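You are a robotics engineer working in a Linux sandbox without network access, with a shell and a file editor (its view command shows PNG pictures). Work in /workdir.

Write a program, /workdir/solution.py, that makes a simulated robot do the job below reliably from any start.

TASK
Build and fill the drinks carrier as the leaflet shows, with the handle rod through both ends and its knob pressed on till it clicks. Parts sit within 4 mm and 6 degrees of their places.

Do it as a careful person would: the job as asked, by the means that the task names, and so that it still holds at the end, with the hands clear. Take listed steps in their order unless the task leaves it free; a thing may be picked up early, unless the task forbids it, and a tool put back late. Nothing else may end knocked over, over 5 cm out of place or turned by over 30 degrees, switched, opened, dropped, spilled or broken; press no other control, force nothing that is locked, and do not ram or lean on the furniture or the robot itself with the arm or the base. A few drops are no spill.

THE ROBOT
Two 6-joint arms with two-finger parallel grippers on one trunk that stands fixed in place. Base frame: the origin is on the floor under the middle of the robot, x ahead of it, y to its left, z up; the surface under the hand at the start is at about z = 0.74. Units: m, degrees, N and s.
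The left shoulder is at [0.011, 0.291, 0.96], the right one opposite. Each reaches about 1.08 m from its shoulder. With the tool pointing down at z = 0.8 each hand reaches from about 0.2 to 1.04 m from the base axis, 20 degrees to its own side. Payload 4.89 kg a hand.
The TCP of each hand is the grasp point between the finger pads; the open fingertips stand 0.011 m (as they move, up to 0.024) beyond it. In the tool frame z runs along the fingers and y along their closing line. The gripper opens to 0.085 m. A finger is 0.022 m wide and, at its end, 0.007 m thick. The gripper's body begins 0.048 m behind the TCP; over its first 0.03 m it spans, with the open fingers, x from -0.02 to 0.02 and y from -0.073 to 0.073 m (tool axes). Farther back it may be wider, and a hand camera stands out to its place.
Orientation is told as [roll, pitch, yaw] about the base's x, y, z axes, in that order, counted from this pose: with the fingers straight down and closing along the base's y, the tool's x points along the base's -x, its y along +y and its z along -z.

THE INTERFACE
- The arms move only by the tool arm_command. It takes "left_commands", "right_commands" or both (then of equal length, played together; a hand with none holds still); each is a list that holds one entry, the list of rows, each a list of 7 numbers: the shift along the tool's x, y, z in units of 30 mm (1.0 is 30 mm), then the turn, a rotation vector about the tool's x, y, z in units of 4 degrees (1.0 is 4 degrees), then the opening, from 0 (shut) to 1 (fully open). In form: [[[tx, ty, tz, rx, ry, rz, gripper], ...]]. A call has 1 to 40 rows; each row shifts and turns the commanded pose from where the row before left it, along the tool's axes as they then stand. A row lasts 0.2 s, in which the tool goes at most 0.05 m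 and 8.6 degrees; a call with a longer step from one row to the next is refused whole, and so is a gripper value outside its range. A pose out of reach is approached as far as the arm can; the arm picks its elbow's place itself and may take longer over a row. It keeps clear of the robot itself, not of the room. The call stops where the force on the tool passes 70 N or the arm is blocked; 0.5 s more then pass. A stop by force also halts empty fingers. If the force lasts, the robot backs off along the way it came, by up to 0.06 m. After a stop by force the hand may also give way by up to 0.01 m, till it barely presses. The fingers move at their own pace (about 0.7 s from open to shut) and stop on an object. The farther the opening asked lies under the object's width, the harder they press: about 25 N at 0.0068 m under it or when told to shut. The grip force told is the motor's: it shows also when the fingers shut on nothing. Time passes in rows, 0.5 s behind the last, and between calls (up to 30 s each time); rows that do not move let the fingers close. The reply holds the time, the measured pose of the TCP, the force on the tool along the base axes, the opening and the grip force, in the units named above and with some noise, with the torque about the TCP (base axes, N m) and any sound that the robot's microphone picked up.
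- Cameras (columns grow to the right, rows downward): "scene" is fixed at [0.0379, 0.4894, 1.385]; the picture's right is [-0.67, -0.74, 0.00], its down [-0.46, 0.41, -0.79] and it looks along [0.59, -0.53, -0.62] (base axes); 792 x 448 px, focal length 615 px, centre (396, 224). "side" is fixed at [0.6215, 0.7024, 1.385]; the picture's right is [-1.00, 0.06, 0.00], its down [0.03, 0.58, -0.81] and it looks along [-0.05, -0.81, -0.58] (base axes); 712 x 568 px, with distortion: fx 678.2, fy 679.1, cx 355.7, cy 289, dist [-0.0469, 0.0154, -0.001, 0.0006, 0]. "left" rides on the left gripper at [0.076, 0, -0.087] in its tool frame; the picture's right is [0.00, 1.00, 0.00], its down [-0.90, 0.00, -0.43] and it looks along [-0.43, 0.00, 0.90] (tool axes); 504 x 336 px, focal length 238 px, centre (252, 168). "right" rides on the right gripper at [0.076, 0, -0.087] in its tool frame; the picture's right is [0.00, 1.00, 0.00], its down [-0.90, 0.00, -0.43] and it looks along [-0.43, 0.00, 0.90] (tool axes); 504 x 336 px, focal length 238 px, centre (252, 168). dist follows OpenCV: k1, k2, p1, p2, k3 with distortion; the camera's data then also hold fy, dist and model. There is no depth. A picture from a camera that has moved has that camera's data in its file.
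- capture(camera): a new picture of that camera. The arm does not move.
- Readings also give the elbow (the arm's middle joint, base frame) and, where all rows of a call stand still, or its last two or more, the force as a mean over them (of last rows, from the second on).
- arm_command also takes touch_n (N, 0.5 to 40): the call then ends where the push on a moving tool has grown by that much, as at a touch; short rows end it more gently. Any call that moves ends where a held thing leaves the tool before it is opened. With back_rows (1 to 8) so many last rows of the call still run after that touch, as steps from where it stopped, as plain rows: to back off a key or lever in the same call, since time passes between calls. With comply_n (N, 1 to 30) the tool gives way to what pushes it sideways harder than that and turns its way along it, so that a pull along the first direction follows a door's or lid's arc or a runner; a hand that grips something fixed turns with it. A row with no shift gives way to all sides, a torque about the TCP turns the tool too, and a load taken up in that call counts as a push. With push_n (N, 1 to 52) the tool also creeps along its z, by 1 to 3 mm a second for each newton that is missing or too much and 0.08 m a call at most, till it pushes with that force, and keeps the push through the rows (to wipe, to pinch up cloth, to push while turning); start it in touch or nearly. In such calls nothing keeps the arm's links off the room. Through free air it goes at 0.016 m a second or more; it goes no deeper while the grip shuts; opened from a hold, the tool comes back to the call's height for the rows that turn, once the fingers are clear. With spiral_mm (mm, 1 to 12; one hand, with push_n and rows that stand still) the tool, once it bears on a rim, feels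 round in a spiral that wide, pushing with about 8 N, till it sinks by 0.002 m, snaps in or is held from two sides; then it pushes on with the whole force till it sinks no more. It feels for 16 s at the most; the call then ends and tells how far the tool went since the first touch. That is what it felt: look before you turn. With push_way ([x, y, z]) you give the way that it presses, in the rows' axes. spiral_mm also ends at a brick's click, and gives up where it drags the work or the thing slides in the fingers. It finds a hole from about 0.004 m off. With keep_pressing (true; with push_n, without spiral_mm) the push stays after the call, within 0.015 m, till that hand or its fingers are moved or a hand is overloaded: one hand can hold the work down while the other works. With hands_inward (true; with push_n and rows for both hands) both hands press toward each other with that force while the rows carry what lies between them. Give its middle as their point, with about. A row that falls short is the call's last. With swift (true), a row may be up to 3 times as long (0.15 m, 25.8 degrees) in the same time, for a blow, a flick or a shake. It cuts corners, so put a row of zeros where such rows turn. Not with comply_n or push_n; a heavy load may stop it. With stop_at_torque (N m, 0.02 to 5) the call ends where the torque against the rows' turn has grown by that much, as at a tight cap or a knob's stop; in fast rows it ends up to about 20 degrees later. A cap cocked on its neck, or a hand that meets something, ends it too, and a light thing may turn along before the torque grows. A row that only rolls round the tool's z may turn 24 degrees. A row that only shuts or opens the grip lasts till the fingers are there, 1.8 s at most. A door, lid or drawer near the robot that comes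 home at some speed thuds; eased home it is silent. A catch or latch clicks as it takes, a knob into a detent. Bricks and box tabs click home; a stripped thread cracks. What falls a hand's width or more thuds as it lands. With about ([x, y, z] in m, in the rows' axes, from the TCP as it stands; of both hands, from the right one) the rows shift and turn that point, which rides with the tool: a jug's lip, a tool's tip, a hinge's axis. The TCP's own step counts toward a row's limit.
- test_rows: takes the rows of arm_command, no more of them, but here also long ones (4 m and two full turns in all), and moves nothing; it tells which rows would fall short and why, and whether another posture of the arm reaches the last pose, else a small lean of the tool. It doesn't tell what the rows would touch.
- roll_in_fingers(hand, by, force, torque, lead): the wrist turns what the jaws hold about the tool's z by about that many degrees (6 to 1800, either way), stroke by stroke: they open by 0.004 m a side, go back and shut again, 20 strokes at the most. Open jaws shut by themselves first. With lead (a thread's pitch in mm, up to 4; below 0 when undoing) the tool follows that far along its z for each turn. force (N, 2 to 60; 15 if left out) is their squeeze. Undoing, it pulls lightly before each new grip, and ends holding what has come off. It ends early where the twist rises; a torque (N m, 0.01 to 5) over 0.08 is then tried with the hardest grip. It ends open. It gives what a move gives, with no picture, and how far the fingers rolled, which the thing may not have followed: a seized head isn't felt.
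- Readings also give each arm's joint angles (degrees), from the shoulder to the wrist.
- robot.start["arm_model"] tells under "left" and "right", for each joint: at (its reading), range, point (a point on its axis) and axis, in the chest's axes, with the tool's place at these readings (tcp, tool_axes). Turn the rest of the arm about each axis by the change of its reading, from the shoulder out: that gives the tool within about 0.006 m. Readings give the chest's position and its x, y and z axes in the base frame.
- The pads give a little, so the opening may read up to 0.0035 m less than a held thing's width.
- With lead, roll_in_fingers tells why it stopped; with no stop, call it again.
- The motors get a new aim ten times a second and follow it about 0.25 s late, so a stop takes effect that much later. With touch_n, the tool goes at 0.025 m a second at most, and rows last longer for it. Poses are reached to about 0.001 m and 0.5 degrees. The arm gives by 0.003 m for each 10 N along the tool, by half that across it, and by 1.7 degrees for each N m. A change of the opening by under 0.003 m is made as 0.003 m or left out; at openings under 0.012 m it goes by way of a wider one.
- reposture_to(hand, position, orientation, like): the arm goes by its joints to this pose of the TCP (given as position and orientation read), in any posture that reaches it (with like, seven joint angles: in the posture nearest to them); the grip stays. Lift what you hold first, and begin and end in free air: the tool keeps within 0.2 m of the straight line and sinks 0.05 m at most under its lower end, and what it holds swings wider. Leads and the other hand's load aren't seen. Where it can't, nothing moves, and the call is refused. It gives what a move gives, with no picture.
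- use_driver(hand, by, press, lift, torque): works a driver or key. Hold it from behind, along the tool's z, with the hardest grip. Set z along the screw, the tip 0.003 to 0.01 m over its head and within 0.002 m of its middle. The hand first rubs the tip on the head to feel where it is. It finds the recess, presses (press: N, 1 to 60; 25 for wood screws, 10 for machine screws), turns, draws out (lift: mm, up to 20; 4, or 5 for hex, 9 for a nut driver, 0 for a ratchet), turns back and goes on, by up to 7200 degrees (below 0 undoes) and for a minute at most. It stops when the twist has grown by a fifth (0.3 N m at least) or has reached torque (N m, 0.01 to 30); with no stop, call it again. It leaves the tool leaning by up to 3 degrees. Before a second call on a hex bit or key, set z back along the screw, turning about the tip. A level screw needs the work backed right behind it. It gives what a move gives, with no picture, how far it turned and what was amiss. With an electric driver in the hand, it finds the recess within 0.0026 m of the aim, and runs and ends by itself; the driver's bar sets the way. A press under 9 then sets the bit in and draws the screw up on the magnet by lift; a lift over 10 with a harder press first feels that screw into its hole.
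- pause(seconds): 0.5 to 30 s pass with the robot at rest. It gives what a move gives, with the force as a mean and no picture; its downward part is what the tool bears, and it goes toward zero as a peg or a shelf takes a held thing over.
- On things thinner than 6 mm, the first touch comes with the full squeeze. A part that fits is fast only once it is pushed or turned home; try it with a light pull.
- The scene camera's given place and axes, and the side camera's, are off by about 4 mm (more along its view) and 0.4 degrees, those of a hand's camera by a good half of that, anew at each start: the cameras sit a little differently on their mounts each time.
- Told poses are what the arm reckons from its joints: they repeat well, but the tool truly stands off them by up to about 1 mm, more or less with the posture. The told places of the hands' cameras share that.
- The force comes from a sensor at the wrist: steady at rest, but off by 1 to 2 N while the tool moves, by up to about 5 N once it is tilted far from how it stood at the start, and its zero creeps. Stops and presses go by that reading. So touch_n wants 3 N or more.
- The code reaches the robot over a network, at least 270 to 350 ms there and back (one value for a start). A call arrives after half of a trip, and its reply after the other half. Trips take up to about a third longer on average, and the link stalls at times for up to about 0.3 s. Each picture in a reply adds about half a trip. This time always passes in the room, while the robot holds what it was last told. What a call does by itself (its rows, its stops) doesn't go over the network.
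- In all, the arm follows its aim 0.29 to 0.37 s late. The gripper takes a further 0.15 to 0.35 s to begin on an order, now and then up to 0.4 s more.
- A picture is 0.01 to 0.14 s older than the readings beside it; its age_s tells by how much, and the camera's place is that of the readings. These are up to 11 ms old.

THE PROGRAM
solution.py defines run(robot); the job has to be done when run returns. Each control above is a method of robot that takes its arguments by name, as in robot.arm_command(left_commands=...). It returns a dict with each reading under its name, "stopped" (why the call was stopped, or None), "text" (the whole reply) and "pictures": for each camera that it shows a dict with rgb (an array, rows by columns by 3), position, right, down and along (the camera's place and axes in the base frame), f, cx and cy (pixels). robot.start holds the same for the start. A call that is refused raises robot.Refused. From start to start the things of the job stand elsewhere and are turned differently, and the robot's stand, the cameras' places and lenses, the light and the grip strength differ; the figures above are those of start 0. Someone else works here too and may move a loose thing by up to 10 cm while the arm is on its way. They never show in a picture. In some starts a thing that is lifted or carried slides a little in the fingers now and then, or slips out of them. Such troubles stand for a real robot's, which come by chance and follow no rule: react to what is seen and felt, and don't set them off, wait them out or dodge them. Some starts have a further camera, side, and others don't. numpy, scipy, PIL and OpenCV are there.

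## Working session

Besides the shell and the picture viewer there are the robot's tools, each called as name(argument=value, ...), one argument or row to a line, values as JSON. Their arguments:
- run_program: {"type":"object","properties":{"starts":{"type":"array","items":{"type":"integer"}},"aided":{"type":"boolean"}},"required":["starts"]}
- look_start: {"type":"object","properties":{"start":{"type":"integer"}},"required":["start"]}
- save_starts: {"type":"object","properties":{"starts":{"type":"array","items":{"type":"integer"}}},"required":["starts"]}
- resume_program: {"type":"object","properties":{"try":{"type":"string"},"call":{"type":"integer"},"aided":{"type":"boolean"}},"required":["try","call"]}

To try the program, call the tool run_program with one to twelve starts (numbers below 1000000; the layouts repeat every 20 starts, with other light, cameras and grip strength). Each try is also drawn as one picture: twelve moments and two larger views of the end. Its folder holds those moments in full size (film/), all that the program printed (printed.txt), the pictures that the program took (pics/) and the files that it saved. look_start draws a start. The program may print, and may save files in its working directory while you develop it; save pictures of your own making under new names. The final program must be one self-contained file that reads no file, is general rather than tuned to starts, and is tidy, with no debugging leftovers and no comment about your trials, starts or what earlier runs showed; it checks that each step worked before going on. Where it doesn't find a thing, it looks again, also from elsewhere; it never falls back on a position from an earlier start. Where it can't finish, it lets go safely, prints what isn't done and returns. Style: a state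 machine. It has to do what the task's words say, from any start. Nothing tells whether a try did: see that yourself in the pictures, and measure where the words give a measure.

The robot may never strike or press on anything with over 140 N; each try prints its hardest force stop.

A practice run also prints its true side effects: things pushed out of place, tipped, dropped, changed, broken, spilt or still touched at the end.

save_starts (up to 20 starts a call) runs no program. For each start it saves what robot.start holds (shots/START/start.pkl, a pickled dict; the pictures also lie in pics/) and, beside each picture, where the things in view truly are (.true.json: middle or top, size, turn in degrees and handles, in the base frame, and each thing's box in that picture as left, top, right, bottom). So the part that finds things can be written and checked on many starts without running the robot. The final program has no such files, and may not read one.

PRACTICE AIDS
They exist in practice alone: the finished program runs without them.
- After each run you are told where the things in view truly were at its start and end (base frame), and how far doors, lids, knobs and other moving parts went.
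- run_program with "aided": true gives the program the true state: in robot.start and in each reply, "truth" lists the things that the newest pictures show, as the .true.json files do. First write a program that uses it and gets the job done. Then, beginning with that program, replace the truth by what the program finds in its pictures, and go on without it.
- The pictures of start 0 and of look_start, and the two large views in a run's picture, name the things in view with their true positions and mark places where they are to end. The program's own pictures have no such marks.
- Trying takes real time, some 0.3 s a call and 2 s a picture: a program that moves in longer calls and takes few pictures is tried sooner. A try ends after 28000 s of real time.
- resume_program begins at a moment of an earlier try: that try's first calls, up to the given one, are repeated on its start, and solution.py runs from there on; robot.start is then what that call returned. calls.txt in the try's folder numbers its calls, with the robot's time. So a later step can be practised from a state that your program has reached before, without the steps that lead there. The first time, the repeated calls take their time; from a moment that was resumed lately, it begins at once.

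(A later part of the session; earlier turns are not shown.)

```bash
cd /workdir/dev; cat p1_geom.py p2_models.py p4_arm.py
```

```text
import bisect
import collections
import contextlib
import functools
import itertools

import cv2
import numpy as np
from scipy.spatial import ConvexHull
from scipy.spatial.transform import Rotation

X, Y, Z = np.eye(3)
DOWN = np.diag([-1.0, 1.0, -1.0])
FAR = 0.06


# ---------------------------------------------------------------- poses (4 x 4 matrices)

def pose(place=(0, 0, 0), axes=None):
    m = np.eye(4)
    m[:3, 3] = place
    if axes is not None:
        m[:3, :3] = axes
    return m


def turn(axis, degrees):
    return Rotation.from_rotvec(np.radians(degrees) * np.asarray(axis, float)).as_matrix()


def spin(axis, degrees):
    return pose(axes=turn(axis, degrees))


def inverse(m):
    return pose(-m[:3, :3].T @ m[:3, 3], m[:3, :3].T)


def apply(m, points):
    return np.asarray(points, float) @ m[:3, :3].T + m[:3, 3]


def shifted(m, by):
    return pose(by) @ m


def twist(six):
    return pose(six[:3], Rotation.from_rotvec(six[3:]).as_matrix())


def difference(a, b):
    """The shift and rotation vector, in a's axes, that lead from pose a to pose b."""
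    m = inverse(a) @ b
    return np.concatenate([m[:3, 3], Rotation.from_matrix(m[:3, :3]).as_rotvec()])


def apart(a, b):
    """Distance (m) and angle (degrees) between two poses."""
    d = difference(a, b)
    return np.linalg.norm(d[:3]), np.degrees(np.linalg.norm(d[3:]))


def unit(v):
    return v / np.maximum(np.linalg.norm(v, axis=-1, keepdims=True), 1e-12)


def heading(v):
    return np.degrees(np.arctan2(v[1], v[0]))


def wrap(degrees):
    return (degrees + 180.0) % 360.0 - 180.0


def upright(x, y, z, yaw):
    return pose((x, y, z), turn(Z, yaw))


def slid(old, new, normal):
    """The pose nearest to `new` that `old` can come to by sliding on a plane with that normal."""
    angle, shift = Rotation.from_matrix(new[:3, :3] @ old[:3, :3].T).as_rotvec(degrees=True) @ normal, (new - old)[:3, 3]
    return pose(old[:3, 3] + shift - (shift @ normal) * normal, turn(normal, angle) @ old[:3, :3])


def lying(x, y, z, yaw):
    """A pose whose z axis is level and heads for yaw."""
    return upright(x, y, z, yaw) @ spin(Y, 90)


# ---------------------------------------------------------------- shapes

def corners(xs, ys, zs):
    return np.array(list(itertools.product(xs, ys, zs)), float)


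def ring(radius, z, count=12):
    a = (np.arange(count) + 0.5) * 2 * np.pi / count
    return np.stack([radius * np.cos(a), radius * np.sin(a), np.full(count, z)], 1)


class Shape:
    """Convex solids for hiding and clearance, the edges that a picture shows, and marks that show the colour."""

    def __init__(self, spacing=0.003):
        self.spacing = spacing
        self.solids, self.hulls, self.profiles = [], [], []
        self.points, self.tangents = np.zeros((0, 3)), np.zeros((0, 3))
        self.marks = np.zeros((0, 3))

    def solid(self, vertices):
        hull = ConvexHull(vertices)
        self.hulls.append(hull)
        self.solids.append(np.unique(np.round(hull.equations, 6), axis=0))

    def edge(self, *chain):
        chain = np.array(chain, float)
        run = np.concatenate([[0], np.cumsum(np.linalg.norm(np.diff(chain, axis=0), axis=1))])
        count = max(1, int(run[-1] / self.spacing))
        at = (np.arange(count) + 0.5) * run[-1] / count
        piece = np.searchsorted(run, at) - 1
        along = unit(chain[piece + 1] - chain[piece])
        self.points = np.vstack([self.points, chain[piece] + along * (at - run[piece])[:, None]])
        self.tangents = np.vstack([self.tangents, along])

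    def box(self, xs, ys, zs, edges=True):
        c = corners(xs, ys, zs)
        self.solid(c)
        if edges:
            for i, bit in itertools.product(range(8), (1, 2, 4)):
                if not i & bit:
                    self.edge(c[i], c[i | bit])

    def lathe(self, profile):
        """A convex body of revolution about z, from (z, radius) pairs with z rising."""
        self.solid(np.vstack([ring(r, z, 16) for z, r in profile]))
        self.profiles.append(np.array(profile, float))

    def circle(self, z, radius):
        points = ring(radius, z, 32)
        self.edge(*points, points[0])

    def outline(self, eye):
        """Points and tangents of all edges as seen from eye; hidden ones are still among them."""
        points, tangents = [self.points], [self.tangents]
        reach, bearing = max(np.hypot(eye[0], eye[1]), 1e-9), np.arctan2(eye[1], eye[0])
        for profile in self.profiles:
            slopes = np.diff(profile[:, 1]) / np.diff(profile[:, 0])
            for (z0, r0), (z1, r1), slope in zip(profile, profile[1:], slopes):
                cosine = (r0 + slope * (eye[2] - z0)) / reach
                count = int((z1 - z0) / self.spacing + 0.5)
                if abs(cosine) < 1 and count:
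                    for a in bearing + np.array([-1, 1]) * np.arccos(cosine):
                        ends = np.array([[r * np.cos(a), r * np.sin(a), z] for z, r in ((z0, r0), (z1, r1))])
                        points.append(ends[0] + np.outer((np.arange(count) + 0.5) / count, ends[1] - ends[0]))
                        tangents.append(np.tile(unit(ends[1] - ends[0]), (count, 1)))
            for i, (z, r) in enumerate(profile):
                rim = ring(r, z, max(8, int(2 * np.pi * r / self.spacing)))
                out, sight = rim * [1, 1, 0] / r, eye - rim
                below = -sight[:, 2] if i == 0 else (sight * (out - slopes[i - 1] * Z)).sum(1)
                above = sight[:, 2] if i == len(slopes) else (sight * (out - slopes[i] * Z)).sum(1)
                sharp = (i == 0 and abs(slopes[0]) < 0.4) or (i == len(slopes) and abs(slopes[-1]) < 0.4)
                seen = ((below > 0) | (above > 0)) if sharp else ((below > 0) != (above > 0))
                points.append(rim[seen])
                tangents.append(np.cross(Z, out[seen]))
        return np.vstack(points), np.vstack(tangents)

    def hides(self, eye, points, grown):
        """Which of the points the solids, grown by that much, hide from eye."""
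        hidden = np.zeros(len(points), bool)
        rays = points - eye
        for planes in self.solids:
            start = planes[:, :3] @ eye + planes[:, 3] - grown
            rate = rays @ planes[:, :3].T
            t = -start / np.where(np.abs(rate) < 1e-12, 1e-12, rate)
            enter = np.where(rate < -1e-12, t, 0).max(1)
            leave = np.where(rate >= -1e-12, t, 1).min(1)
            hidden |= np.maximum(enter, 0) < np.minimum(leave, 1)
        return hidden

    def clearance(self, points, radii=0.0):
        """A lower bound, up to FAR, of the distance from the solids to the nearest of these spheres."""
        radii = np.broadcast_to(radii, len(points))
        near = np.maximum(self.bounds[0] - points, points - self.bounds[1]).max(1) - radii < FAR
        if not near.any():
            return FAR
        points, radii = points[near], radii[near]
        return min(FAR, *(((points @ p[:, :3].T + p[:, 3]).max(1) - radii).min() for p in self.solids))

    def vertices(self):
        return np.vstack([hull.points[hull.vertices] for hull in self.hulls])

    def bounds(self):
        return np.array([self.vertices.min(0), self.vertices.max(0)])

    def landmarks(self):
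        """Points that pin a pose down, but for the spin of a round shape."""
        return self.bounds * Z if self.profiles else corners(*self.bounds.T)[[0, 3, 5, 6]]

    def aspects(self):
        """Directions all round and, for each, some of the edge points that show from there, with their tangents."""
        heights, bearings = np.linspace(-0.995, 0.995, 200), 2.39996 * np.arange(200)
        widths = np.sqrt(1 - heights ** 2)
        directions = np.column_stack([widths * np.cos(bearings), widths * np.sin(bearings), heights])
        found = []
        for eye in self.bounds.mean(0) + 0.42 * directions:
            points, tangents = self.outline(eye)
            shown = np.flatnonzero(~self.hides(eye, points, -0.0004) & (np.abs((tangents * unit(eye - points)).sum(1)) < 0.93))
            some = shown[np.linspace(0, len(shown) - 1, 47 if np.ptp(self.bounds) < 0.2 else 101).astype(int)]
            found.append((points[some], tangents[some]))
        return directions, *np.array(found, np.float32).transpose(1, 0, 3, 2)

    def skin(self):
        """Points some 7 mm apart on the solids' surfaces."""
        found = [self.vertices]
        for hull in self.hulls:
            for a, b, c in hull.points[hull.simplices]:
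                n = int(max(np.linalg.norm(b - a), np.linalg.norm(c - a), np.linalg.norm(c - b)) / 0.007) + 1
                i, j = np.triu_indices(n + 1)
                found.append(a + np.outer(i / n, b - a) + np.outer(1 - j / n, c - a))
        found = np.vstack(found)
        return found[np.unique(np.round(found / 0.006), axis=0, return_index=True)[1]]


# ---------------------------------------------------------------- the things of the job

TABLE = 0.74
BOARD_TOP = 0.009
HALF_LENGTH, HALF_WIDTH, WALL, RIM, FLOOR = 0.079, 0.073, 0.008, 0.05, 0.008
HOLE_HEIGHT, HOLE_RADIUS, CREST_RADIUS = 0.1503, 0.0087, 0.0188
CELL = np.array([0.037, 0.034, 0.0])
DIVIDER_HEIGHT, DIVIDER_THICKNESS = 0.06, 0.006
BOTTLE_HEIGHT, BOTTLE_RADIUS, CAP_RADIUS = 0.1215, 0.026, 0.0146
SHAFT, PEG, HEAD, KNOB, KNOB_RADIUS = 0.16, 0.012, 0.018, 0.022, 0.014


def carrier_shape():
    """x runs along the rod; the origin is in the middle of the underside."""
    s = Shape(0.004)
    outer_x, outer_y = HALF_LENGTH - 0.0003, HALF_WIDTH - 0.0003
    inner_x, inner_y = HALF_LENGTH - WALL, HALF_WIDTH - WALL
    rise = HOLE_HEIGHT - RIM
    first = np.arccos(CREST_RADIUS / np.hypot(outer_y, rise)) - np.arctan2(rise, outer_y)
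    arc = np.linspace(first, np.pi - first, 13)
    crest = list(zip(CREST_RADIUS * np.cos(arc), HOLE_HEIGHT + CREST_RADIUS * np.sin(arc)))
    gable = [(outer_y, 0), (outer_y, RIM)] + crest + [(-outer_y, RIM), (-outer_y, 0)]
    s.box((-inner_x, inner_x), (-inner_y, inner_y), (0, FLOOR), edges=False)
    for k in (-1, 1):
        s.solid([(k * x, y, z) for x in (inner_x, outer_x) for y, z in gable])
        s.box((-inner_x, inner_x), (k * inner_y, k * outer_y), (0, RIM), edges=False)
        s.edge(*[(k * outer_x, y, z) for y, z in gable + gable[:1]])
        s.edge(*[(k * inner_x, y, z) for y, z in gable[1:-1]])
        s.edge((k * inner_x, -inner_y, FLOOR), (k * inner_x, inner_y, FLOOR))
        for y, z in ((outer_y, 0), (outer_y, RIM), (inner_y, RIM), (inner_y, FLOOR)):
            s.edge((-inner_x, k * y, z), (inner_x, k * y, z))
        for x in (inner_x, outer_x):
            hole = [(k * x, y, HOLE_HEIGHT + z) for y, z, _ in ring(HOLE_RADIUS, 0, 32)]
            s.edge(*hole, hole[0])
    s.marks = np.vstack([corners((-0.066, 0.066), (-0.06, 0.06), (0.01, 0.042)),
                         corners((-0.075, 0.075), (-0.008, 0.008), (0.1, 0.13))])
    return s


def board_shape(cradles, inner, height):
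    """A board with the divider's stand at +x and cradles, at the given y, at -x."""
    s = Shape(0.005)
    s.box((-0.1498, 0.1498), (-0.1098, 0.1098), (0, BOARD_TOP))
    for k in (-1, 1):
        s.box((0.11 + k * 0.0035, 0.11 + k * 0.0102), (-0.06, 0.06), (BOARD_TOP, 0.021))
        for y in cradles:
            s.box((k * inner - 0.1, k * (inner + 0.004) - 0.1), (y - 0.006, y + 0.006), (BOARD_TOP, height))
    s.marks = corners((-0.138, -0.07, 0.07, 0.138), (-0.098, -0.04, 0.04, 0.098), (BOARD_TOP,))
    return s


def divider_shape(half, slot_side):
    """x runs along the plate, z up; the slot opens upward (+1) or downward (-1)."""
    s = Shape(0.003)
    h, t, slot = DIVIDER_HEIGHT / 2, DIVIDER_THICKNESS / 2, 0.0036
    s.box((-half, half), (-t, t), (0, -slot_side * h), edges=False)
    for k in (-1, 1):
        s.box((k * slot, k * half), (-t, t), (-h, h), edges=False)
        s.edge((k * half, -t, h), (k * half, t, h))
        for y in (-t, t):
            s.edge((k * half, y, h), (k * half, y, 0.004 - h))
            s.edge((k * slot, y, 0), (k * slot, y, slot_side * (h - 0.004)))
            s.edge((k * 0.006 * (slot_side > 0), y, h), (k * half, y, h))
            s.edge((k * 0.006 * (slot_side < 0), y, -h), (k * (half - 0.004), y, -h))
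    s.marks = corners((0.008 - half, -0.02, 0.02, half - 0.008), (0,), (-0.022, 0, 0.022))
    return s


def bottle_shape():
    s = Shape(0.003)
    s.lathe([(0, 0.019), (0.006, BOTTLE_RADIUS), (0.073, BOTTLE_RADIUS), (0.1, 0.0119)])
    s.lathe([(0.1062, CAP_RADIUS), (0.1198, CAP_RADIUS), (BOTTLE_HEIGHT, 0.0134)])
    s.marks = np.vstack([ring(0.009, 0.118, 4), ring(0.009, 0.111, 4)])
    return s


def rod_shape():
    """z runs from the head's inner face to the peg."""
    s = Shape(0.003)
    s.lathe([(-HEAD, 0.0108), (0.003 - HEAD, 0.0138), (0, 0.0138)])
    s.lathe([(0, 0.008), (SHAFT - 0.0025, 0.008), (SHAFT, 0.0063)])
    s.lathe([(SHAFT, 0.005), (SHAFT + PEG - 0.003, 0.005), (SHAFT + PEG, 0.0032)])
    s.marks = np.linspace((0, 0, -0.012), (0, 0, SHAFT), 10)
    return s


def knob_shape():
    """z points out of the bore; the origin is in its mouth."""
    s = Shape(0.002)
    s.lathe([(-KNOB, 0.0108), (0.003 - KNOB, 0.0138), (0, 0.0138)])
    s.circle(0, 0.0054)
    s.marks = ring(0.007, -KNOB / 2, 6)
    return s


def leaflet_shape():
    """A sheet with nine drawings leans back on a prop, toward +x, from its lower edge on the y axis."""
    s = Shape(0.012)
    at = lambda y, up: np.array([0.5 * up, y, 0.866 * up])
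    sheet = [at(-0.21, 0), at(0.21, 0), at(0.21, 0.306), at(-0.21, 0.306)]
    s.solid(sheet + [at(0, 0.153) + 0.02 * X])
    s.solid([corner * [1, 0.65, 1] for corner in sheet] + [(0.193, -0.137, 0), (0.193, 0.137, 0)])
    s.edge(*sheet, sheet[0])
    s.marks = np.array([at(y + dy, up + dup) for y in (-0.135, 0, 0.135) for up in (0.052, 0.137, 0.222)
                        for dy, dup in ((-0.012, -0.01), (0.012, -0.01), (0, 0.008))])
    return s


def trunk_shape():
    s = Shape()
    s.box((-0.2, 0.2), (-0.56, 0.56), (0.6, 0.8), edges=False)
    for y in (-0.291, 0.291):
        s.solid(np.vstack([ring(0.08, z) for z in (0.8, 1.04)]) + [0.011, y, 0])
    return s


# ---------------------------------------------------------------- the hand

FULL_GAP = 0.085
CAMERA = pose((0.0756, 0, -0.0868), np.stack([Y, unit(np.array([-0.9028, 0, -0.43])),
                                              unit(np.array([-0.43, 0, 0.9028]))], 1))


def fingertip(gap):
    """How far the fingertips stand beyond the TCP."""
    return np.interp(gap, (0, 0.028, 0.051, 0.07, FULL_GAP), (0.0238, 0.0236, 0.0208, 0.0162, 0.011))


@functools.cache
def hand_shape(gap_mm, with_camera=True):
    s = Shape()
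    half, tip = gap_mm / 2000, fingertip(gap_mm / 1000)
    knuckle_y = np.interp(half, (0.002, 0.014, 0.0425), (0.0635, 0.067, 0.072))
    knuckle_z = np.interp(half, (0.002, 0.014, 0.0425), (-0.064, -0.069, -0.088))
    for k in (-1, 1):
        s.solid(np.vstack([corners((-0.011, 0.011), (k * half, k * (half + 0.007)), (tip - 0.038, tip)),
                           corners((-0.008, 0.008), (k * (half + 0.013),), (tip - 0.038, tip - 0.006))]))
        outer = [(half, tip - 0.038), (half + 0.031, tip - 0.043), (knuckle_y, knuckle_z + 0.004),
                 (knuckle_y - 0.003, knuckle_z - 0.005), (0.04, -0.088), (0.008, -0.08)]
        s.solid([(x, k * y, z) for x in (-0.014, 0.014) for y, z in outer])
        inner = [(half + 0.001, tip - 0.039), (half + 0.013, tip - 0.039), (0.02, -0.084), (0.007, -0.078)]
        s.solid([(x, k * y, z) for x in (-0.0195, 0.0195) for y, z in inner])
    s.solid([(x, k * y, z) for x in (-0.016, 0.016) for k in (-1, 1)
             for y, z in ((0.022, -0.048), (0.042, -0.08), (0.038, -0.104))])
    s.solid(np.vstack([ring(0.039, -0.102), ring(0.039, -0.2)]))
    s.box((-0.056, -0.03), (-0.018, 0.018), (-0.121, -0.082), edges=False)
    if with_camera:
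        s.solid(apply(CAMERA, corners((-0.016, 0.016), (-0.015, 0.015), (-0.024, 0.001))))
        s.solid(apply(CAMERA, corners((-0.006, 0.006), (0, 0.06), (-0.024, -0.012))))
    return s


# ---------------------------------------------------------------- the arms

ROW_SHIFT, ROW_TURN = 0.03, np.radians(4.0)


class Arm:
    """One arm with its hand: what it reads, what it was last told, and its kinematics."""

    def __init__(self, name, start):
        self.name = name
        self.side = 1 if name == "left" else -1
        model = start["arm_model"][name]
        p, axis = np.array(model["point"]) + start["chest position"], np.array(model["axis"])
        lateral = axis[1]
        self.base = p[0]
        self.offsets = [float((p[i] - p[0]) @ lateral) for i in (1, 3, 5)]
        self.upper, self.fore = (np.linalg.norm(np.cross(p[b] - p[a], lateral)) for a, b in ((1, 3), (3, 4)))
        wrist_to_tool = np.array(model["tcp"]) + start["chest position"] - p[5]
        self.wrist, self.tool = abs(wrist_to_tool @ axis[5]), abs(wrist_to_tool @ axis[6])
        picture = start["pictures"][name]
        self.focal, self.centre = picture["f"], np.array([picture["cx"], picture["cy"]]) - 0.5
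        self.size = np.array(picture["rgb"].shape[1::-1])
        self.mount = np.eye(4)
        self.tool_offset, self.camera_offset = np.zeros(3), np.zeros(3)
        self.held = self.grip = None
        self.read(start)
        self.aim = self.pose
        self.opening = min(self.gap, FULL_GAP)

    def read(self, reply):
        get = lambda key: reply[f"{self.name}_{key}"]
        self.reading = pose(get("position"), Rotation.from_euler("xyz", get("orientation"), True).as_matrix() @ DOWN)
        self.gap, self.force = get("finger_gap"), np.array(get("ft_force"))
        if self.held:
            self.held.pose = self.pose @ self.grip

    @property
    def pose(self):
        return shifted(self.reading, self.tool_offset)

    def posture(self, tool):
        """The arm's bearing, the wrist's twist, the links as (end, end, radius), and whether it reaches."""
        z = tool[:3, 2]
        centre = tool[:3, 3] - self.tool * z
        out = centre - self.base
        bearing = np.arctan2(out[1], out[0]) - np.arcsin(np.clip(self.offsets[2] / np.hypot(*out[:2]), -1, 1))
        ahead, lateral = np.array([np.cos(bearing), np.sin(bearing), 0]), np.array([-np.sin(bearing), np.cos(bearing), 0])
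        forward = unit(np.cross(z, lateral))
        twisted = np.degrees(np.arctan2(tool[:3, 0] @ np.cross(z, forward), -tool[:3, 0] @ forward))
        wrist = centre - self.wrist * forward
        run, rise = (wrist - self.base) @ ahead, wrist[2] - self.base[2]
        span = np.hypot(run, rise)
        lift = np.arctan2(rise, run) + np.arccos(np.clip(
            (span ** 2 + self.upper ** 2 - self.fore ** 2) / (2 * span * self.upper), -1, 1))
        elbow = self.base + self.upper * (np.cos(lift) * ahead + np.sin(lift) * Z)
        upper, fore = self.offsets[0] * lateral, self.offsets[1] * lateral
        outward = self.side * lateral
        hinge = wrist + (self.offsets[1] - self.offsets[2]) * lateral
        links = [(tool[:3, 3] - 0.2 * z, centre - 0.025 * z, 0.042), (centre, wrist - 0.025 * forward, 0.042),
                 (wrist, hinge + 0.025 * outward, 0.042), (hinge, elbow + fore, 0.045),
                 (elbow + fore, elbow + upper, 0.062), (elbow + upper, self.base + upper, 0.058)]
        reaches = (0.16 < span < self.upper + self.fore - 0.015 and run > 0.1 and abs(twisted) < 173
                   and abs(z @ lateral) < 0.9 and np.cross(forward, lateral) @ unit(wrist - elbow) < 0.64)
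        return np.degrees(bearing), twisted, links, reaches

    def lean_and_yaw(self, tool):
        """The tool's orientation as a lean from straight down and a yaw that keeps the wrist within its range."""
        axis = np.cross(-Z, tool[:3, 2])
        lean = unit(axis) * np.arctan2(np.linalg.norm(axis), -tool[2, 2])
        yaw = heading(-Rotation.from_rotvec(-lean).apply(tool[:3, 0]))
        bearing, twisted = self.posture(tool)[:2]
        return np.append(lean, np.radians(bearing + twisted + wrap(yaw - bearing - twisted)))

    def line(self, start, goal, step, turn_step=7.5):
        """Poses on the straight way from start to goal."""
        a, b = self.lean_and_yaw(start), self.lean_and_yaw(goal)
        angle = np.degrees(np.linalg.norm(b[:3] - a[:3]) + abs(b[3] - a[3]))
        count = int(max(apart(start, goal)[0] / step, angle / turn_step)) + 1
        way = []
        for t in np.arange(1, count + 1) / count:
            c = a + t * (b - a)
            way.append(pose(start[:3, 3] + t * (goal - start)[:3, 3],
                            Rotation.from_rotvec(c[:3]).as_matrix() @ turn(Z, np.degrees(c[3])) @ DOWN))
        return way

    def rows(self, way):
        steps = [difference(a, b) for a, b in zip([self.aim] + way, way)]
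        return [[*map(float, d[:3] / ROW_SHIFT), *map(float, d[3:] / ROW_TURN), float(np.clip(self.opening / FULL_GAP, 0, 1))]
                for d in steps]


def link_points(links):
    """Spheres (centre and radius) that fill the links."""
    return np.vstack([np.column_stack([np.linspace(a, b, int(np.linalg.norm(b - a) / 0.025) + 2),
                                       np.full(int(np.linalg.norm(b - a) / 0.025) + 2, r)]) for a, b, r in links])


def tool_pose(place, yaw=0.0, pitch=0.0):
    """The tool pointing down, pitched about its closing line (positive: the camera rises) and then yawed."""
    return pose(place, turn(Z, yaw) @ turn(Y, pitch) @ DOWN)


def withdrawn(tool, by):
    """The tool moved as steeply upward as it can go without shifting along its closing line."""
    return shifted(tool, by * unit(Z - tool[2, 1] * tool[:3, 1]))


def looking_at(point, distance, yaw, pitch, row=0.0):
    """The tool pose that shows a point at that distance, `row` focal lengths above the picture's middle."""
    tool = tool_pose((0, 0, 0), yaw, pitch)
    return shifted(tool, point - apply(tool @ CAMERA, distance * unit(np.array([0, -row, 1.0]))))
```

```bash
cd /workdir/dev; cat p3_vision.py
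```

```text
# ---------------------------------------------------------------- seeing

COLOURS = {"wood": (30, 13, 0.26, 0.08), "dark wood": (28, 13, 0.26, 0.08), "red": (2, 11, 0.5, 0.33),
           "yellow": (51, 11, 0.5, 0.3), "print": (25, 30, 0.14, 0.08)}
DIRECTIONS = 8
FOUND, GONE = 0.62, 0.45


class Body:
    """A thing of the job: its model, and its pose as last seen or, while it is held, as the hand carries it."""

    def __init__(self, name, shape, colour="wood"):
        self.name, self.shape, self.colour = name, shape, colour
        self.pose, self.spread = None, STANDING
        self.last = pose((0.5, 0, TABLE))

    def centre(self, at):
        return apply(at, self.shape.bounds.mean(0))

    @property
    def middle(self):
        return self.centre(self.last if self.pose is None else self.pose)

    def lose(self):
        """Keeps only where it was last."""
        if self.pose is not None:
            self.pose, self.last = None, self.pose


class Sight:
    """What a hand's camera can see while the tools stand at the given poses."""

    def __init__(self, arm, tools):
        self.arm, self.told, self.correction = arm, tools[arm] @ CAMERA, np.eye(4)
        self.hands = [(hand_shape(round(1000 * a.gap), a is not arm), tool) for a, tool in tools.items()]
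        self.links = np.vstack([link_points(a.posture(tool)[2][a is arm:]) for a, tool in tools.items()])

    @property
    def camera(self):
        return self.told @ self.arm.mount @ self.correction

    def project(self, points):
        q = apply(inverse(self.camera), points)
        return q[..., :2] / np.maximum(q[..., 2:], 1e-3) * self.arm.focal + self.arm.centre

    def shows(self, points, bodies):
        """Which of the points lie in the picture, hidden neither by the robot nor by the bodies."""
        eye, pixels = self.camera[:3, 3], self.project(points)
        shown = ((pixels > 3) & (pixels < self.arm.size - 4)).all(1)
        blocks = [(shape, at, 0.0015) for shape, at in self.hands] + [(b.shape, b.pose, 0.0002) for b in bodies]
        for shape, at, grown in blocks:
            back = inverse(at)
            shown[shown] = ~shape.hides(apply(back, eye), apply(back, points[shown]), grown)
        rays, centres = points - eye, self.links[:, :3] - eye
        along = np.clip(rays @ centres.T / (rays ** 2).sum(1)[:, None], 0, 1)
        return shown & (np.linalg.norm(rays[:, None] * along[..., None] - centres, axis=2) > self.links[:, 3]).all(1)

    def edges_of(self, body, at, bodies):
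        """The visible edge points of a body at that pose, their pixels and the edges' normals in the picture."""
        eye = apply(inverse(at), self.camera[:3, 3])
        points, tangents = body.shape.outline(eye)
        keep = ~body.shape.hides(eye, points, -0.0004)
        keep[keep] = self.shows(apply(at, points[keep]), [b for b in bodies if b is not body])
        points, ends = apply(at, points[keep]), apply(at, points[keep] + 1e-4 * tangents[keep])
        pixels = self.project(points)
        return points, pixels, unit(self.project(ends) - pixels)[:, ::-1] * [1, -1]

    def pulls(self, points, normals):
        """By how many pixels each edge moves along its normal for each metre that its point moves."""
        q = apply(inverse(self.camera), points)
        pull = np.column_stack([normals, -(normals * q[:, :2]).sum(1) / q[:, 2]]) * self.arm.focal / q[:, 2:]
        return pull @ self.camera[:3, :3].T

    def information(self, guesses, bodies, loose):
        """What the picture can tell about the guessed poses; if loose, the camera's own place is uncertain too."""
        rows = []
        for i, guess in enumerate(guesses):
            points, _, normals = self.edges_of(guess.body, guess.pose, bodies)
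            pulls = self.pulls(points, normals)
            rows.append(np.hstack([leverage(guess.frame, points, pulls) * (k == i) for k in range(len(guesses))]
                                  + [leverage(self.camera, points, pulls) * loose]))
        h = np.vstack(rows).T @ np.vstack(rows)
        return h[:-6, :-6] - h[:-6, -6:] @ np.linalg.solve(h[-6:, -6:] + np.diag(POSTURE_SLACK ** -2), h[-6:, :-6])


def leverage(frame, points, pulls):
    """The same for shifts along a frame's axes and turns about them."""
    pulls = pulls @ frame[:3, :3]
    return np.hstack([pulls, np.cross(apply(inverse(frame), points), pulls)])


class View(Sight):
    """A picture from a hand's camera."""

    def __init__(self, picture, arm, arms):
        super().__init__(arm, {a: a.pose for a in arms})
        axes = np.stack([picture[key] for key in ("right", "down", "along")], 1)
        self.told = pose(picture["position"] + arm.camera_offset, Rotation.from_matrix(axes).as_matrix())
        self.tool, self.rgb, self._colours = arm.pose, picture["rgb"], {}
        gain = np.clip(160 / (np.percentile(self.rgb.max(2), 70) + 1), 0.8, 2)
        smooth = cv2.GaussianBlur((self.rgb * gain).astype(np.float32), (0, 0), 0.6)
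        self.slopes = [cv2.Sobel(smooth, -1, 1, 0) / 8, cv2.Sobel(smooth, -1, 0, 1) / 8]

    def slide(self, pixels, normals, reach):
        """The shift in the picture, of up to `reach` pixels, that lays these edges best on those it shows."""
        shifts = corners(range(-reach, reach + 1), range(-reach, reach + 1), (0,))[:, :2]
        at = np.clip(pixels + shifts[:, None] + 0.5, 0, self.arm.size - 1).astype(np.intp)
        scores = self.edge_maps[direction(normals), at[..., 1], at[..., 0]].mean(1)
        return shifts[np.argmax(scores - 0.05 * (shifts ** 2).sum(1) / reach ** 2)]

    def match(self, pixels, normals, reach):
        """How far along each normal the best edge lies, and how much it counts (0 to 1)."""
        steps = np.arange(-reach - 0.5, reach + 0.51, 0.5)
        slope = 0
        for aside in (-1.5, 0, 1.5):
            starts = pixels + aside * normals[:, ::-1] * [1, -1]
            where = (starts[:, None] + normals[:, None] * steps[:, None]).astype(np.float32)
            for picture, part in zip(self.slopes, normals.T):
                slope = slope + cv2.remap(picture, where, None, cv2.INTER_CUBIC) * part[:, None, None] / 3
        g = np.linalg.norm(slope, axis=2)
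        inner = g[:, 1:-1]
        merit = (inner > g[:, :-2]) * (inner >= g[:, 2:]) * inner / (inner + 8) * np.exp(-0.5 * (steps[1:-1] / reach) ** 2)
        row, k = np.arange(len(g)), merit.argmax(1) + 1
        before, peak, after = g[row, k - 1], g[row, k], g[row, k + 1]
        offset = steps[k] + np.clip(0.25 * (before - after) / np.minimum(before - 2 * peak + after, -1e-6), -0.5, 0.5)
        return offset, np.clip((peak - 2) / 10, 0, 1) * (merit.max(1) > 0)

    def silhouette(self, things):
        """1 for the pixels that these shapes, each with its pose, cover."""
        covered = np.zeros(self.rgb.shape[:2], np.uint8)
        for shape, at in things:
            for hull in shape.hulls:
                points = apply(at, hull.points)
                if apply(inverse(self.camera), points)[:, 2].min() > 0.005:
                    cv2.fillConvexPoly(covered, cv2.convexHull(self.project(points).round().astype(np.int32)), 1)
        return covered

    def clear(self):
        """1 for the pixels that the hands leave free."""
        free = 1 - self.silhouette(self.hands)
        free[[0, -1]] = free[:, [0, -1]] = 0
        return cv2.erode(free, np.ones((7, 7), np.uint8)).astype(np.float32)

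    def colour(self, name):
        """How much each pixel has that colour (0 to 1). Dark wood is told by being redder than most wood in view."""
        if name not in self._colours:
            hue, width, saturation, value = COLOURS[name]
            h, s, v = cv2.split(cv2.cvtColor(cv2.GaussianBlur(self.rgb, (0, 0), 1).astype(np.float32) / 255, cv2.COLOR_RGB2HSV))
            ramps = [(width - np.abs(wrap(h - hue))) / 6, (s - saturation) / 0.1, (v - value) / 0.08]
            if name == "dark wood":
                wood = np.append(h[self.colour("wood") > 0.5], np.full(3000, 35))
                ramps.append((np.percentile(wood, 70) - 4.5 - h) / 4)
            self._colours[name] = np.prod([np.clip(r + 0.5, 0, 1) for r in ramps], axis=0)
        return self._colours[name]

    def edge_maps(self):
        """For each direction, how well an edge across it shows near each pixel; below 0 where none does."""
        gx, gy = self.slopes
        maps = []
        for a in np.arange(DIRECTIONS, dtype=np.float32) * np.pi / DIRECTIONS:
            across = np.linalg.norm(gx * np.cos(a) + gy * np.sin(a), axis=2)
            along = np.linalg.norm(gy * np.cos(a) - gx * np.sin(a), axis=2)
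            net = np.maximum(across - 1.5 * along - 1, 0)
            maps.append((cv2.GaussianBlur(cv2.dilate(net / (net + 6), np.ones((3, 3))), (0, 0), 1) - 0.25) * self.clear)
        return np.array(maps)

    def evidence(self, colour, bodies):
        """The edge maps and a map of the colour, both without what these bodies account for."""
        def covered(some):
            return cv2.dilate(self.silhouette([(b.shape, b.pose) for b in some]), np.ones((5, 5), np.uint8))

        taken = np.repeat(covered([b for b in bodies if "wood" not in b.colour])[None], DIRECTIONS, 0)
        for body in bodies:
            points, pixels, normals = self.edges_of(body, body.pose, bodies)
            reach = 0.6 * body.shape.spacing * self.arm.focal / np.linalg.norm(points - self.camera[:3, 3], axis=1)
            strokes = pixels[:, None] + (reach[:, None] * normals[:, ::-1] * [1, -1])[:, None] * [[-1], [1]]
            for k, mask in enumerate(taken):
                near = (direction(normals) - k + 1) % DIRECTIONS < 3
                cv2.polylines(mask, strokes[near].round().astype(np.int32), False, 1, 5)
        paint = (self.colour(colour) - 0.45) * self.clear
        alike = covered([b for b in bodies if colour in b.colour or "wood" not in b.colour])
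        return np.minimum(self.edge_maps, 1 - taken), np.minimum(paint, 1 - 0.9 * alike)

    def lookup(self, points):
        """Rows and columns of the points' pixels, held to the picture's border."""
        pixels = np.clip(self.project(points) + 0.5, 0, self.arm.size - 1).astype(np.intp)
        return pixels[..., 1], pixels[..., 0]

    def scores(self, shape, axes, places, edges, paint):
        """How well the maps bear out each of many poses of a shape."""
        back = inverse(self.camera)
        axes, places = (back[:3, :3] @ axes).astype(np.float32), apply(back, places).astype(np.float32)[..., None]

        def pixels(q):
            u, v = (q[:, k] / np.maximum(q[:, 2], 1e-3) * self.arm.focal + float(self.arm.centre[k] + 0.5) for k in (0, 1))
            return np.clip(v, 0, paint.shape[0] - 1).astype(np.intp), np.clip(u, 0, paint.shape[1] - 1).astype(np.intp)

        directions, points, tangents = shape.aspects
        to_eye = -(places[..., 0] + axes @ shape.bounds.mean(0))[:, None] @ axes
        aspect = (to_eye[:, 0] @ directions.T).argmax(1)
        q, t = axes @ points[aspect] + places, axes @ tangents[aspect]
        slant = np.arctan2(q[:, 0] * t[:, 2] - t[:, 0] * q[:, 2], t[:, 1] * q[:, 2] - q[:, 1] * t[:, 2])
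        bins = np.round(slant * (DIRECTIONS / np.pi)).astype(np.intp) % DIRECTIONS
        return edges[(bins, *pixels(q))].mean(1) + 0.4 * paint[pixels(axes @ shape.marks.T + places)].mean(1)


def direction(normals):
    return np.round(np.arctan2(normals[:, 1], normals[:, 0]) * DIRECTIONS / np.pi).astype(int) % DIRECTIONS


def slack(x, y, z, roll, pitch, yaw):
    """How far a pose may be off: along three axes in mm, and about them in degrees."""
    return np.array([x / 1000, y / 1000, z / 1000, *np.radians([roll, pitch, yaw])])


Guess = collections.namedtuple("Guess", "body pose spread frame")
Fit = collections.namedtuple("Fit", "pose support count")
STANDING = slack(10, 10, 0.4, 0.1, 0.1, 5)
LOOSE = slack(4, 4, 4, 5, 5, 5)
SETTLED = slack(3, 3, 0.4, 0.4, 0.4, 2)
HELD = slack(8, 0.4, 8, 0.15, 8, 0.15)
MOUNT_SLACK = slack(3, 3, 3, 0.3, 0.3, 0.3)
POSTURE_SLACK = slack(0.5, 0.5, 0.5, 0.06, 0.06, 0.06)


def about(body, spread, at=None):
    """The guess that a body is about there, with the spread along the base's axes."""
    at = body.pose if at is None else at
    return Guess(body, at, spread, pose(body.centre(at)))


def discrepancy(body, a, b):
    """How far the body's landmarks lie apart, at the most, between two poses."""
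    return np.linalg.norm(apply(a, body.shape.landmarks) - apply(b, body.shape.landmarks), axis=1).max()


def search(body, views, bodies, axes, places, jitter, count=8):
    """The likeliest distinct poses of a body, bred from trial orientations and places by changes of about `jitter`."""
    random, middle = np.random.default_rng(0), body.shape.bounds.mean(0)
    maps = [view.evidence(body.colour, bodies) for view in views]
    for kept, young, width in ((2500, 12, 1), (600, 30, 0.6), (150, 60, 0.35), (80, 60, 0.2), (count, 0, 0)):
        scores = np.concatenate([sum(view.scores(body.shape, axes[i:i + 2000], places[i:i + 2000], *both)
                                     for view, both in zip(views, maps)) for i in range(0, len(axes), 2000)])
        order = np.argsort(-scores)
        extents = axes * np.ptp(body.shape.landmarks, axis=0) @ axes.transpose(0, 2, 1) / 2
        spots = np.hstack([places + axes @ middle, extents[:, *np.triu_indices(3)]])
        best = order[np.sort(np.unique(np.round(spots[order] / 0.01), axis=0, return_index=True)[1])]
        if not young:
            break
        parents = np.repeat(best[:kept], young)
        changes = random.normal(0, width, (len(parents), 6)) * jitter * (np.arange(len(parents)) % young > 0)[:, None]
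        middles = places[parents] + axes[parents] @ middle + changes[:, :3]
        axes = Rotation.from_rotvec(changes[:, 3:]).as_matrix() @ axes[parents]
        places = middles - axes @ middle
    found = []
    for k in best[:500]:
        if scores[k] > 0 and len(found) < count and all(np.abs(spots[k] - spots[i]).max() > 0.01 for i in found):
            found.append(k)
    return [pose(places[k], axes[k]) for k in found]


def fit(guesses, views, bodies, slide=0, calibrate=False):
    """Moves guessed poses till the models' edges lie on those in the pictures, and returns a Fit for each.

    All cameras but the first may be a little off. With calibrate, they are all off alike, and the arm's mount is
    set right. The support is the share of the visible edges that were found.
    """
    groups = [views] if calibrate else [[view] for view in views[1:]]
    spreads = [guess.spread for guess in guesses] + [MOUNT_SLACK if calibrate else POSTURE_SLACK] * len(groups)
    stiffness, x = np.concatenate(spreads) ** -2, np.zeros(6 * len(spreads))
    poses = [guess.pose for guess in guesses]
    for reach in (4, 4, 3, 2, 1.5):
        found = [np.zeros((0, len(x) + 4))]
        for view, (i, guess) in itertools.product(views, enumerate(guesses)):
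            points, pixels, normals = view.edges_of(guess.body, poses[i], bodies)
            if len(points) >= 8:
                shift = view.slide(pixels, normals, slide) if slide else np.zeros(2)
                pulls = view.pulls(points, normals)
                found.append(np.column_stack(
                    [leverage(guess.frame, points, pulls) * (k == i) for k in range(len(guesses))]
                    + [leverage(view.camera, points, -pulls) * (view in group) for group in groups]
                    + [*view.match(pixels + shift, normals, reach), normals @ shift, np.full(len(points), i)]))
        rows, (left, weights, shifts, owners) = np.vstack(found)[:, :-4], np.vstack(found)[:, -4:].T
        misses, slide = left + shifts, 0
        for _ in range(6):
            w = weights / (1 + (left / (reach / 4)) ** 2) ** 1.5
            step = np.linalg.solve(rows.T @ (rows * w[:, None]) + np.diag(stiffness), rows.T @ (w * misses) - stiffness * x)
            left = misses - rows @ step
        x = x + step
        changes = [twist(six) for six in x.reshape(-1, 6)]
        poses = [guess.frame @ change @ inverse(guess.frame) @ guess.pose for guess, change in zip(guesses, changes)]
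        for group, change in zip(groups, changes[len(guesses):]):
            for view in group:
                view.correction = change
    if calibrate:
        views[0].arm.mount = views[0].arm.mount @ views[0].correction
    for view in views:
        view.correction = np.eye(4)
    support = agreement(left, weights)
    return [Fit(at, support[owners == i].sum() / max(1, (owners == i).sum()), (owners == i).sum()) for i, at in enumerate(poses)]


def agreement(offsets, weights):
    return np.sqrt(weights) * np.exp(-0.5 * (offsets / 0.8) ** 2)


def tint(body, at, views):
    """How much of its colour a body at that pose shows (0 to 1), in the view that shows most."""
    return max((view.colour(body.colour) * view.clear)[view.lookup(apply(at, body.shape.marks))].mean() for view in views)


def merit(found):
    return found.support * found.count ** 0.25


def distinction(body, at, rival, views, bodies):
    """How well the pictures bear out those edges of a body at one pose that it would not have at a rival pose."""
    total = 0
    for view in views:
        points, pixels, normals = view.edges_of(body, at, bodies)
        shared = apply(rival, body.shape.outline(apply(inverse(rival), view.camera[:3, 3]))[0])
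        own = np.linalg.norm(points[:, None] - shared, axis=2).min(1) > body.shape.spacing
        if own.any():
            total += (agreement(*view.match(pixels[own], normals[own], 1.5)) - GONE).sum()
    return total


def nudges(guess, views, bodies):
    """Poses within twice the spread of the guess, found by trial, that lay the model's edges well on the pictures'."""
    random, (body, at, spread, frame) = np.random.default_rng(0), guess
    seen = []
    for view in views:
        points, _, normals = view.edges_of(body, at, bodies)
        some = slice(None, None, len(points) // 100 + 1)
        seen.append((view, apply(inverse(frame), points[some]), direction(normals[some])))
    count = max(1, sum(len(points) for _, points, _ in seen))
    trials = random.uniform(-2, 2, (2500, 6))
    for width in (0.2, 0.08, 0):
        moves = trials * spread
        turns = Rotation.from_rotvec(moves[:, 3:]).as_matrix()
        scores = -0.004 * (trials ** 2).sum(1)
        for view, points, directions in seen:
            rows, columns = view.lookup(apply(frame, points @ turns.transpose(0, 2, 1) + moves[:, None, :3]))
            scores += view.edge_maps[directions, rows, columns].sum(1) / count
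        trials = trials[np.argsort(-scores)]
        if width:
            trials = np.repeat(trials[:25], 40, axis=0) + random.normal(0, width, (1000, 6))
    found = [at]
    for trial in trials[:200]:
        nudged = frame @ twist(trial * spread) @ inverse(frame) @ at
        if len(found) < 4 and all(discrepancy(body, nudged, other) > 0.002 for other in found):
            found.append(nudged)
    return found


def track(guess, views, bodies):
    """The best fit in the neighbourhood of a guess."""
    fits = [fit([guess._replace(pose=at)], views, bodies)[0] for at in nudges(guess, views, bodies)]
    return max(fits, key=lambda found: merit(found) * (1.02 if found is fits[0] else 1))
```

```bash
cd /workdir/dev; cat p5_cell.py
```

```text
# ---------------------------------------------------------------- moving and looking

OVERHEAD = TABLE + 0.19
ARM_ROOM = 0.035
SURE = 0.0005
RESTS = (0.42, 0.48, 1.12, 0), (0.33, 0.6, 1.15, 30), (0.2, 0.68, 1.15, 60), (0.5, 0.6, 1.3, 0)


def pruned(start, way):
    """The way without its pauses, but for one at each corner."""
    stops = [start] + [at for last, at in zip([start] + way, way) if np.abs(at - last).max() > 1e-6]
    kept = []
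    for before, at, after in zip(stops, stops[1:], stops[2:] + stops[-1:]):
        kept += [at] * (1 if unit((at - before)[:3, 3]) @ unit((after - at)[:3, 3]) > 0.9 else 2)
    return kept or [start]


class Trouble(Exception):
    """A step did not work; the message tells why."""


class Blocked(Trouble):
    """No clear way was found; nothing has moved."""


class Workcell:
    """The two arms among the bodies."""

    def __init__(self, robot, bodies):
        self.robot, self.bodies = robot, bodies
        self.arms = [Arm(name, robot.start) for name in ("left", "right")]
        self.heard, self.far_side = "", 0.9

    def other(self, arm):
        return self.arms[arm is self.arms[0]]

    def known(self, *but):
        return [b for b in self.bodies if b.pose is not None and b not in but]

    def skin(self, arm, tool, gap, ignore=()):
        points = hand_shape(round(1000 * gap)).skin
        if arm.held and arm.held not in ignore:
            points = np.vstack([points, apply(arm.grip, arm.held.shape.skin)])
        return apply(tool, points)

    def clearance(self, arm, tool, gap, ignore=()):
        """How far the arm, with its hand and load, stays from the table and the bodies; -1 out of reach."""
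        _, _, links, reaches = arm.posture(tool)
        if not reaches:
            return -1.0
        skin, spheres = self.skin(arm, tool, gap, ignore), link_points(links[:3])
        if spheres[:, 0].max() > self.far_side or np.abs(spheres[:, 1]).max() > 0.76:
            return -1.0
        points, radii = np.vstack([skin, spheres[:, :3]]), np.append(np.zeros(len(skin)), spheres[:, 3] + 0.01)
        return min((points[:, 2] - radii).min() - TABLE,
                   *(b.shape.clearance(apply(inverse(b.pose), points), radii) for b in self.known(arm.held, *ignore)))

    def spacing(self, arm, tool, beside=None, hands=True):
        """How far the arm stays from the other one, whose tool stands where it is or at `beside`."""
        other = self.other(arm)
        tools = {arm: tool, other: other.pose if beside is None else beside}
        spheres = {a: link_points(a.posture(t)[2]) for a, t in tools.items()}
        a, b = spheres.values()
        gaps = [(np.linalg.norm(a[:, None, :3] - b[:, :3], axis=2) - a[:, None, 3] - b[:, 3]).min()]
        for one, two in ((arm, other), (other, arm)):
            skin = self.skin(one, tools[one], one.gap)[::3] if hands else np.zeros((0, 3))
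            points, radii = np.vstack([skin, spheres[one][:, :3]]), np.append(np.zeros(len(skin)), spheres[one][:, 3])
            gaps.append(hand_shape(round(1000 * two.gap)).clearance(apply(inverse(tools[two]), points), radii))
        return min(gaps)

    def play(self, ways, **options):
        """Runs arms along their ways, which are lists of poses. Returns why the robot stopped, or None."""
        count, stopped = max(map(len, ways.values())), None
        for first in range(0, count, 40):
            piece = {arm: (way + way[-1:] * count)[first:min(first + 40, count)] for arm, way in ways.items()}
            try:
                reply = self.robot.arm_command(**{f"{a.name}_commands": [a.rows(way)] for a, way in piece.items()}, **options)
            except self.robot.Refused as refusal:
                raise Trouble(f"a move was refused ({refusal})")
            stopped = reply["stopped"]
            self.heard += reply["text"]
            for arm in self.arms:
                arm.read(reply)
            for arm, way in piece.items():
                arm.aim = arm.pose if stopped else way[-1]
            for arm in self.arms:
                if arm.held and arm.gap < 0.0015:
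                    lost, arm.held = arm.held, None
                    lost.lose()
                    raise Trouble(f"the {lost.name} slipped out of the fingers")
            if stopped:
                break
        return stopped

    def glide(self, ways):
        """A move through free air."""
        stopped = self.play({arm: way + way[-1:] for arm, way in ways.items()})
        for arm, way in ways.items():
            distance, angle = apart(arm.pose, way[-1])
            if distance > 0.0015 or angle > 0.7:
                arm.aim = arm.pose
            if stopped or distance > 0.012 or angle > 3:
                raise Trouble(f"the {arm.name} arm fell short ({stopped})")

    def move(self, arm, goal, step=0.02):
        self.glide({arm: arm.line(arm.aim, goal, step)})

    def settle(self, arm, goal):
        """Goes to a near goal and takes out what the readings show it to be missed by."""
        self.move(arm, goal, 0.012)
        for _ in range(2):
            distance, angle = apart(arm.pose, goal)
            if distance > 0.0005 or angle > 0.25:
                arm.aim = arm.pose
                self.glide({arm: [goal]})

    def feel(self, arm, goal, step=0.0015, force=4):
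        """Goes slowly toward the goal till the tool touches something. Returns why it stopped, or None."""
        return self.play({arm: arm.line(arm.aim, goal, step, 3)}, touch_n=force)

    def fingers(self, arm, opening):
        if opening != arm.opening:
            arm.opening = opening
            self.play({arm: [arm.aim]})

    def headroom(self, arm, tool):
        """How far the hand and its load stand above the height that clears every loose thing."""
        return self.skin(arm, tool, arm.gap)[:, 2].min() - OVERHEAD

    def rise(self, arm):
        """Lifts a hand out from among the things."""
        if self.headroom(arm, arm.pose) < -0.005:
            off = withdrawn(arm.pose, 0.04)
            top = shifted(off, Z * max(0, -self.headroom(arm, off)))
            self.glide({arm: pruned(arm.aim, arm.line(arm.aim, off, 0.012) + arm.line(off, top, 0.025))})

    def route(self, arm, goal, alone=False):
        """A clear way up, across above everything loose, and down to the goal; None if there is none."""
        step = 0.03 if arm.held else 0.045
        room = min(0.02, self.spacing(arm, arm.aim) - 0.003)

        def leg(a, b, least):
            way = arm.line(a, b, step)
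            if all(self.clearance(arm, at, arm.gap) > least and (alone or self.spacing(arm, at) > room) for at in way[::-1]):
                return way + way[-1:]

        def tops(at):
            rise = -self.headroom(arm, at)
            first = withdrawn(at, np.clip(rise, 0, 0.05))
            return first, [shifted(first, Z * (max(0, rise - 0.05) + more)) for more in (0, 0.05, 0.11)]

        (off, starts), (on, ends) = tops(arm.aim), tops(goal)
        leave, arrive = leg(arm.aim, off, -0.5), leg(on, goal, 0.001)
        if not leave or not arrive:
            return None
        ups = [(at, way) for at in starts if (way := leg(off, at, -0.5))]
        downs = [(at, way) for at in ends if (way := leg(at, on, 0.002))]
        pairs = sorted(itertools.product(ups, downs), key=lambda pair: len(pair[0][1]) + len(pair[1][1]))
        for (start, up), (end, down) in pairs:
            if across := leg(start, end, 0.014):
                return pruned(arm.aim, leave + up + across + down + arrive)
        for (start, up), (end, down) in pairs[:1]:
            for x, y, z, like in itertools.product((0.45, 0.33, 0.58), (0.3, 0.5, 0.1), (1.12, 1.27), (start, end)):
                via = pose((x, y * arm.side, z), like[:3, :3])
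                if (to := leg(start, via, 0.014)) and (fro := leg(via, end, 0.014)):
                    return pruned(arm.aim, leave + up + to + fro + down + arrive)
        return None

    def travel(self, arm, goal):
        way = self.route(arm, goal)
        if way is None and (wanted := self.route(arm, goal, alone=True)):
            self.make_room(arm, wanted)
            way = self.route(arm, goal)
        if way is None:
            raise Blocked(f"there is no clear way for the {arm.name} arm")
        self.glide({arm: way})

    def rests(self, arm):
        """Places out of the way, the nearest first."""
        return [tool_pose((x, y * arm.side, z), yaw * arm.side) for x, y, z, yaw in RESTS]

    def make_room(self, arm, tools):
        """Takes the other arm aside if it is in the way of these tool poses."""
        other = self.other(arm)
        for least in (ARM_ROOM, 0.022):
            for rest in [other.pose] + self.rests(other):
                if all(self.spacing(arm, tool, rest) > least for tool in tools):
                    if apart(rest, other.pose)[0] < 0.001:
                        return
                    if way := self.route(other, rest):
                        return self.glide({other: way})
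        raise Blocked(f"the {other.name} arm cannot get out of the way")

    def snap(self, arm):
        return View(self.robot.capture(camera=arm.name)["pictures"][arm.name], arm, self.arms)

    def free(self, arm, tool, besides=(None,)):
        """Whether a hand can stand there to look, well clear of the things and of the other tool at `besides`."""
        return (arm.posture(tool)[3] and self.headroom(arm, tool) > -0.05
                and all(self.spacing(arm, tool, beside) > ARM_ROOM + 0.01 for beside in besides)
                and self.clearance(arm, tool, arm.gap) > 0.03)

    def visit(self, arm, tools):
        """A picture from the first of these tool poses that the arm can get to, in a list; else an empty list."""
        for tool in tools:
            way = self.route(arm, tool)
            if way and self.in_reach(arm, way):
                self.glide({arm: way})
                return [self.snap(arm)]
        return []

    def observe(self, arm, guesses, views=(), besides=(None,), most=2):
        """Adds pictures from the places that tell most about the first guess's pose, relative to the second's."""
        other, (body, at, _, _) = self.other(arm), guesses[0]
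        marks = apply(at, body.shape.landmarks)
        points, ways = np.repeat(marks, 3, axis=0), np.tile(np.eye(3), (len(marks), 1))
        moves = np.hstack([sign * leverage(guess.frame, points, ways) for sign, guess in zip((1, -1), guesses)])

        @functools.cache
        def gain(k):
            return Sight(arm, {arm: tools[k], other: other.pose}).information(guesses, self.known(), True)

        def doubt(information):
            return np.sqrt(np.trace(moves @ np.linalg.solve(information, moves.T)) / len(marks))

        views, tools, here = list(views), [arm.pose], self.free(arm, arm.pose, besides)
        gathered = np.diag(np.concatenate([guess.spread for guess in guesses]) ** -2)
        gathered = gathered + sum(view.information(guesses, self.known(), view is not views[0]) for view in views)
        if here and doubt(gathered + gain(0)) < 2 * SURE:
            views, gathered, most = views + [self.snap(arm)], gathered + gain(0), most - (most > 1)
            if doubt(gathered) < SURE:
                return views
        tools += [tool for distance in (0.22, 0.29, 0.38) for yaw in range(-180, 180, 30) for pitch in (-55, -40, -20, 0, 20, 40, 58)
                  if self.free(arm, tool := looking_at(marks.mean(0), distance, yaw, pitch, 0.2), besides)]
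        for _ in range(most):
            ranked = sorted(range(1, len(tools)), key=lambda k: doubt(gathered + gain(k)) * (1 + apart(arm.aim, tools[k])[1] / 600))
            for view in self.visit(arm, [tools[k] for k in ranked if apart(arm.aim, tools[k])[0] > 0.02]):
                views.append(view)
                gathered = gathered + view.information(guesses, self.known(), True)
            if doubt(gathered) < SURE:
                break
        return views

    def in_reach(self, arm, way):
        """Asks the robot whether it would follow this way."""
        some = way[::-1][::len(way) // 40 + 1][::-1]
        return "every row is in reach" in self.robot.test_rows(**{f"{arm.name}_commands": [arm.rows(some)]})["text"]
```

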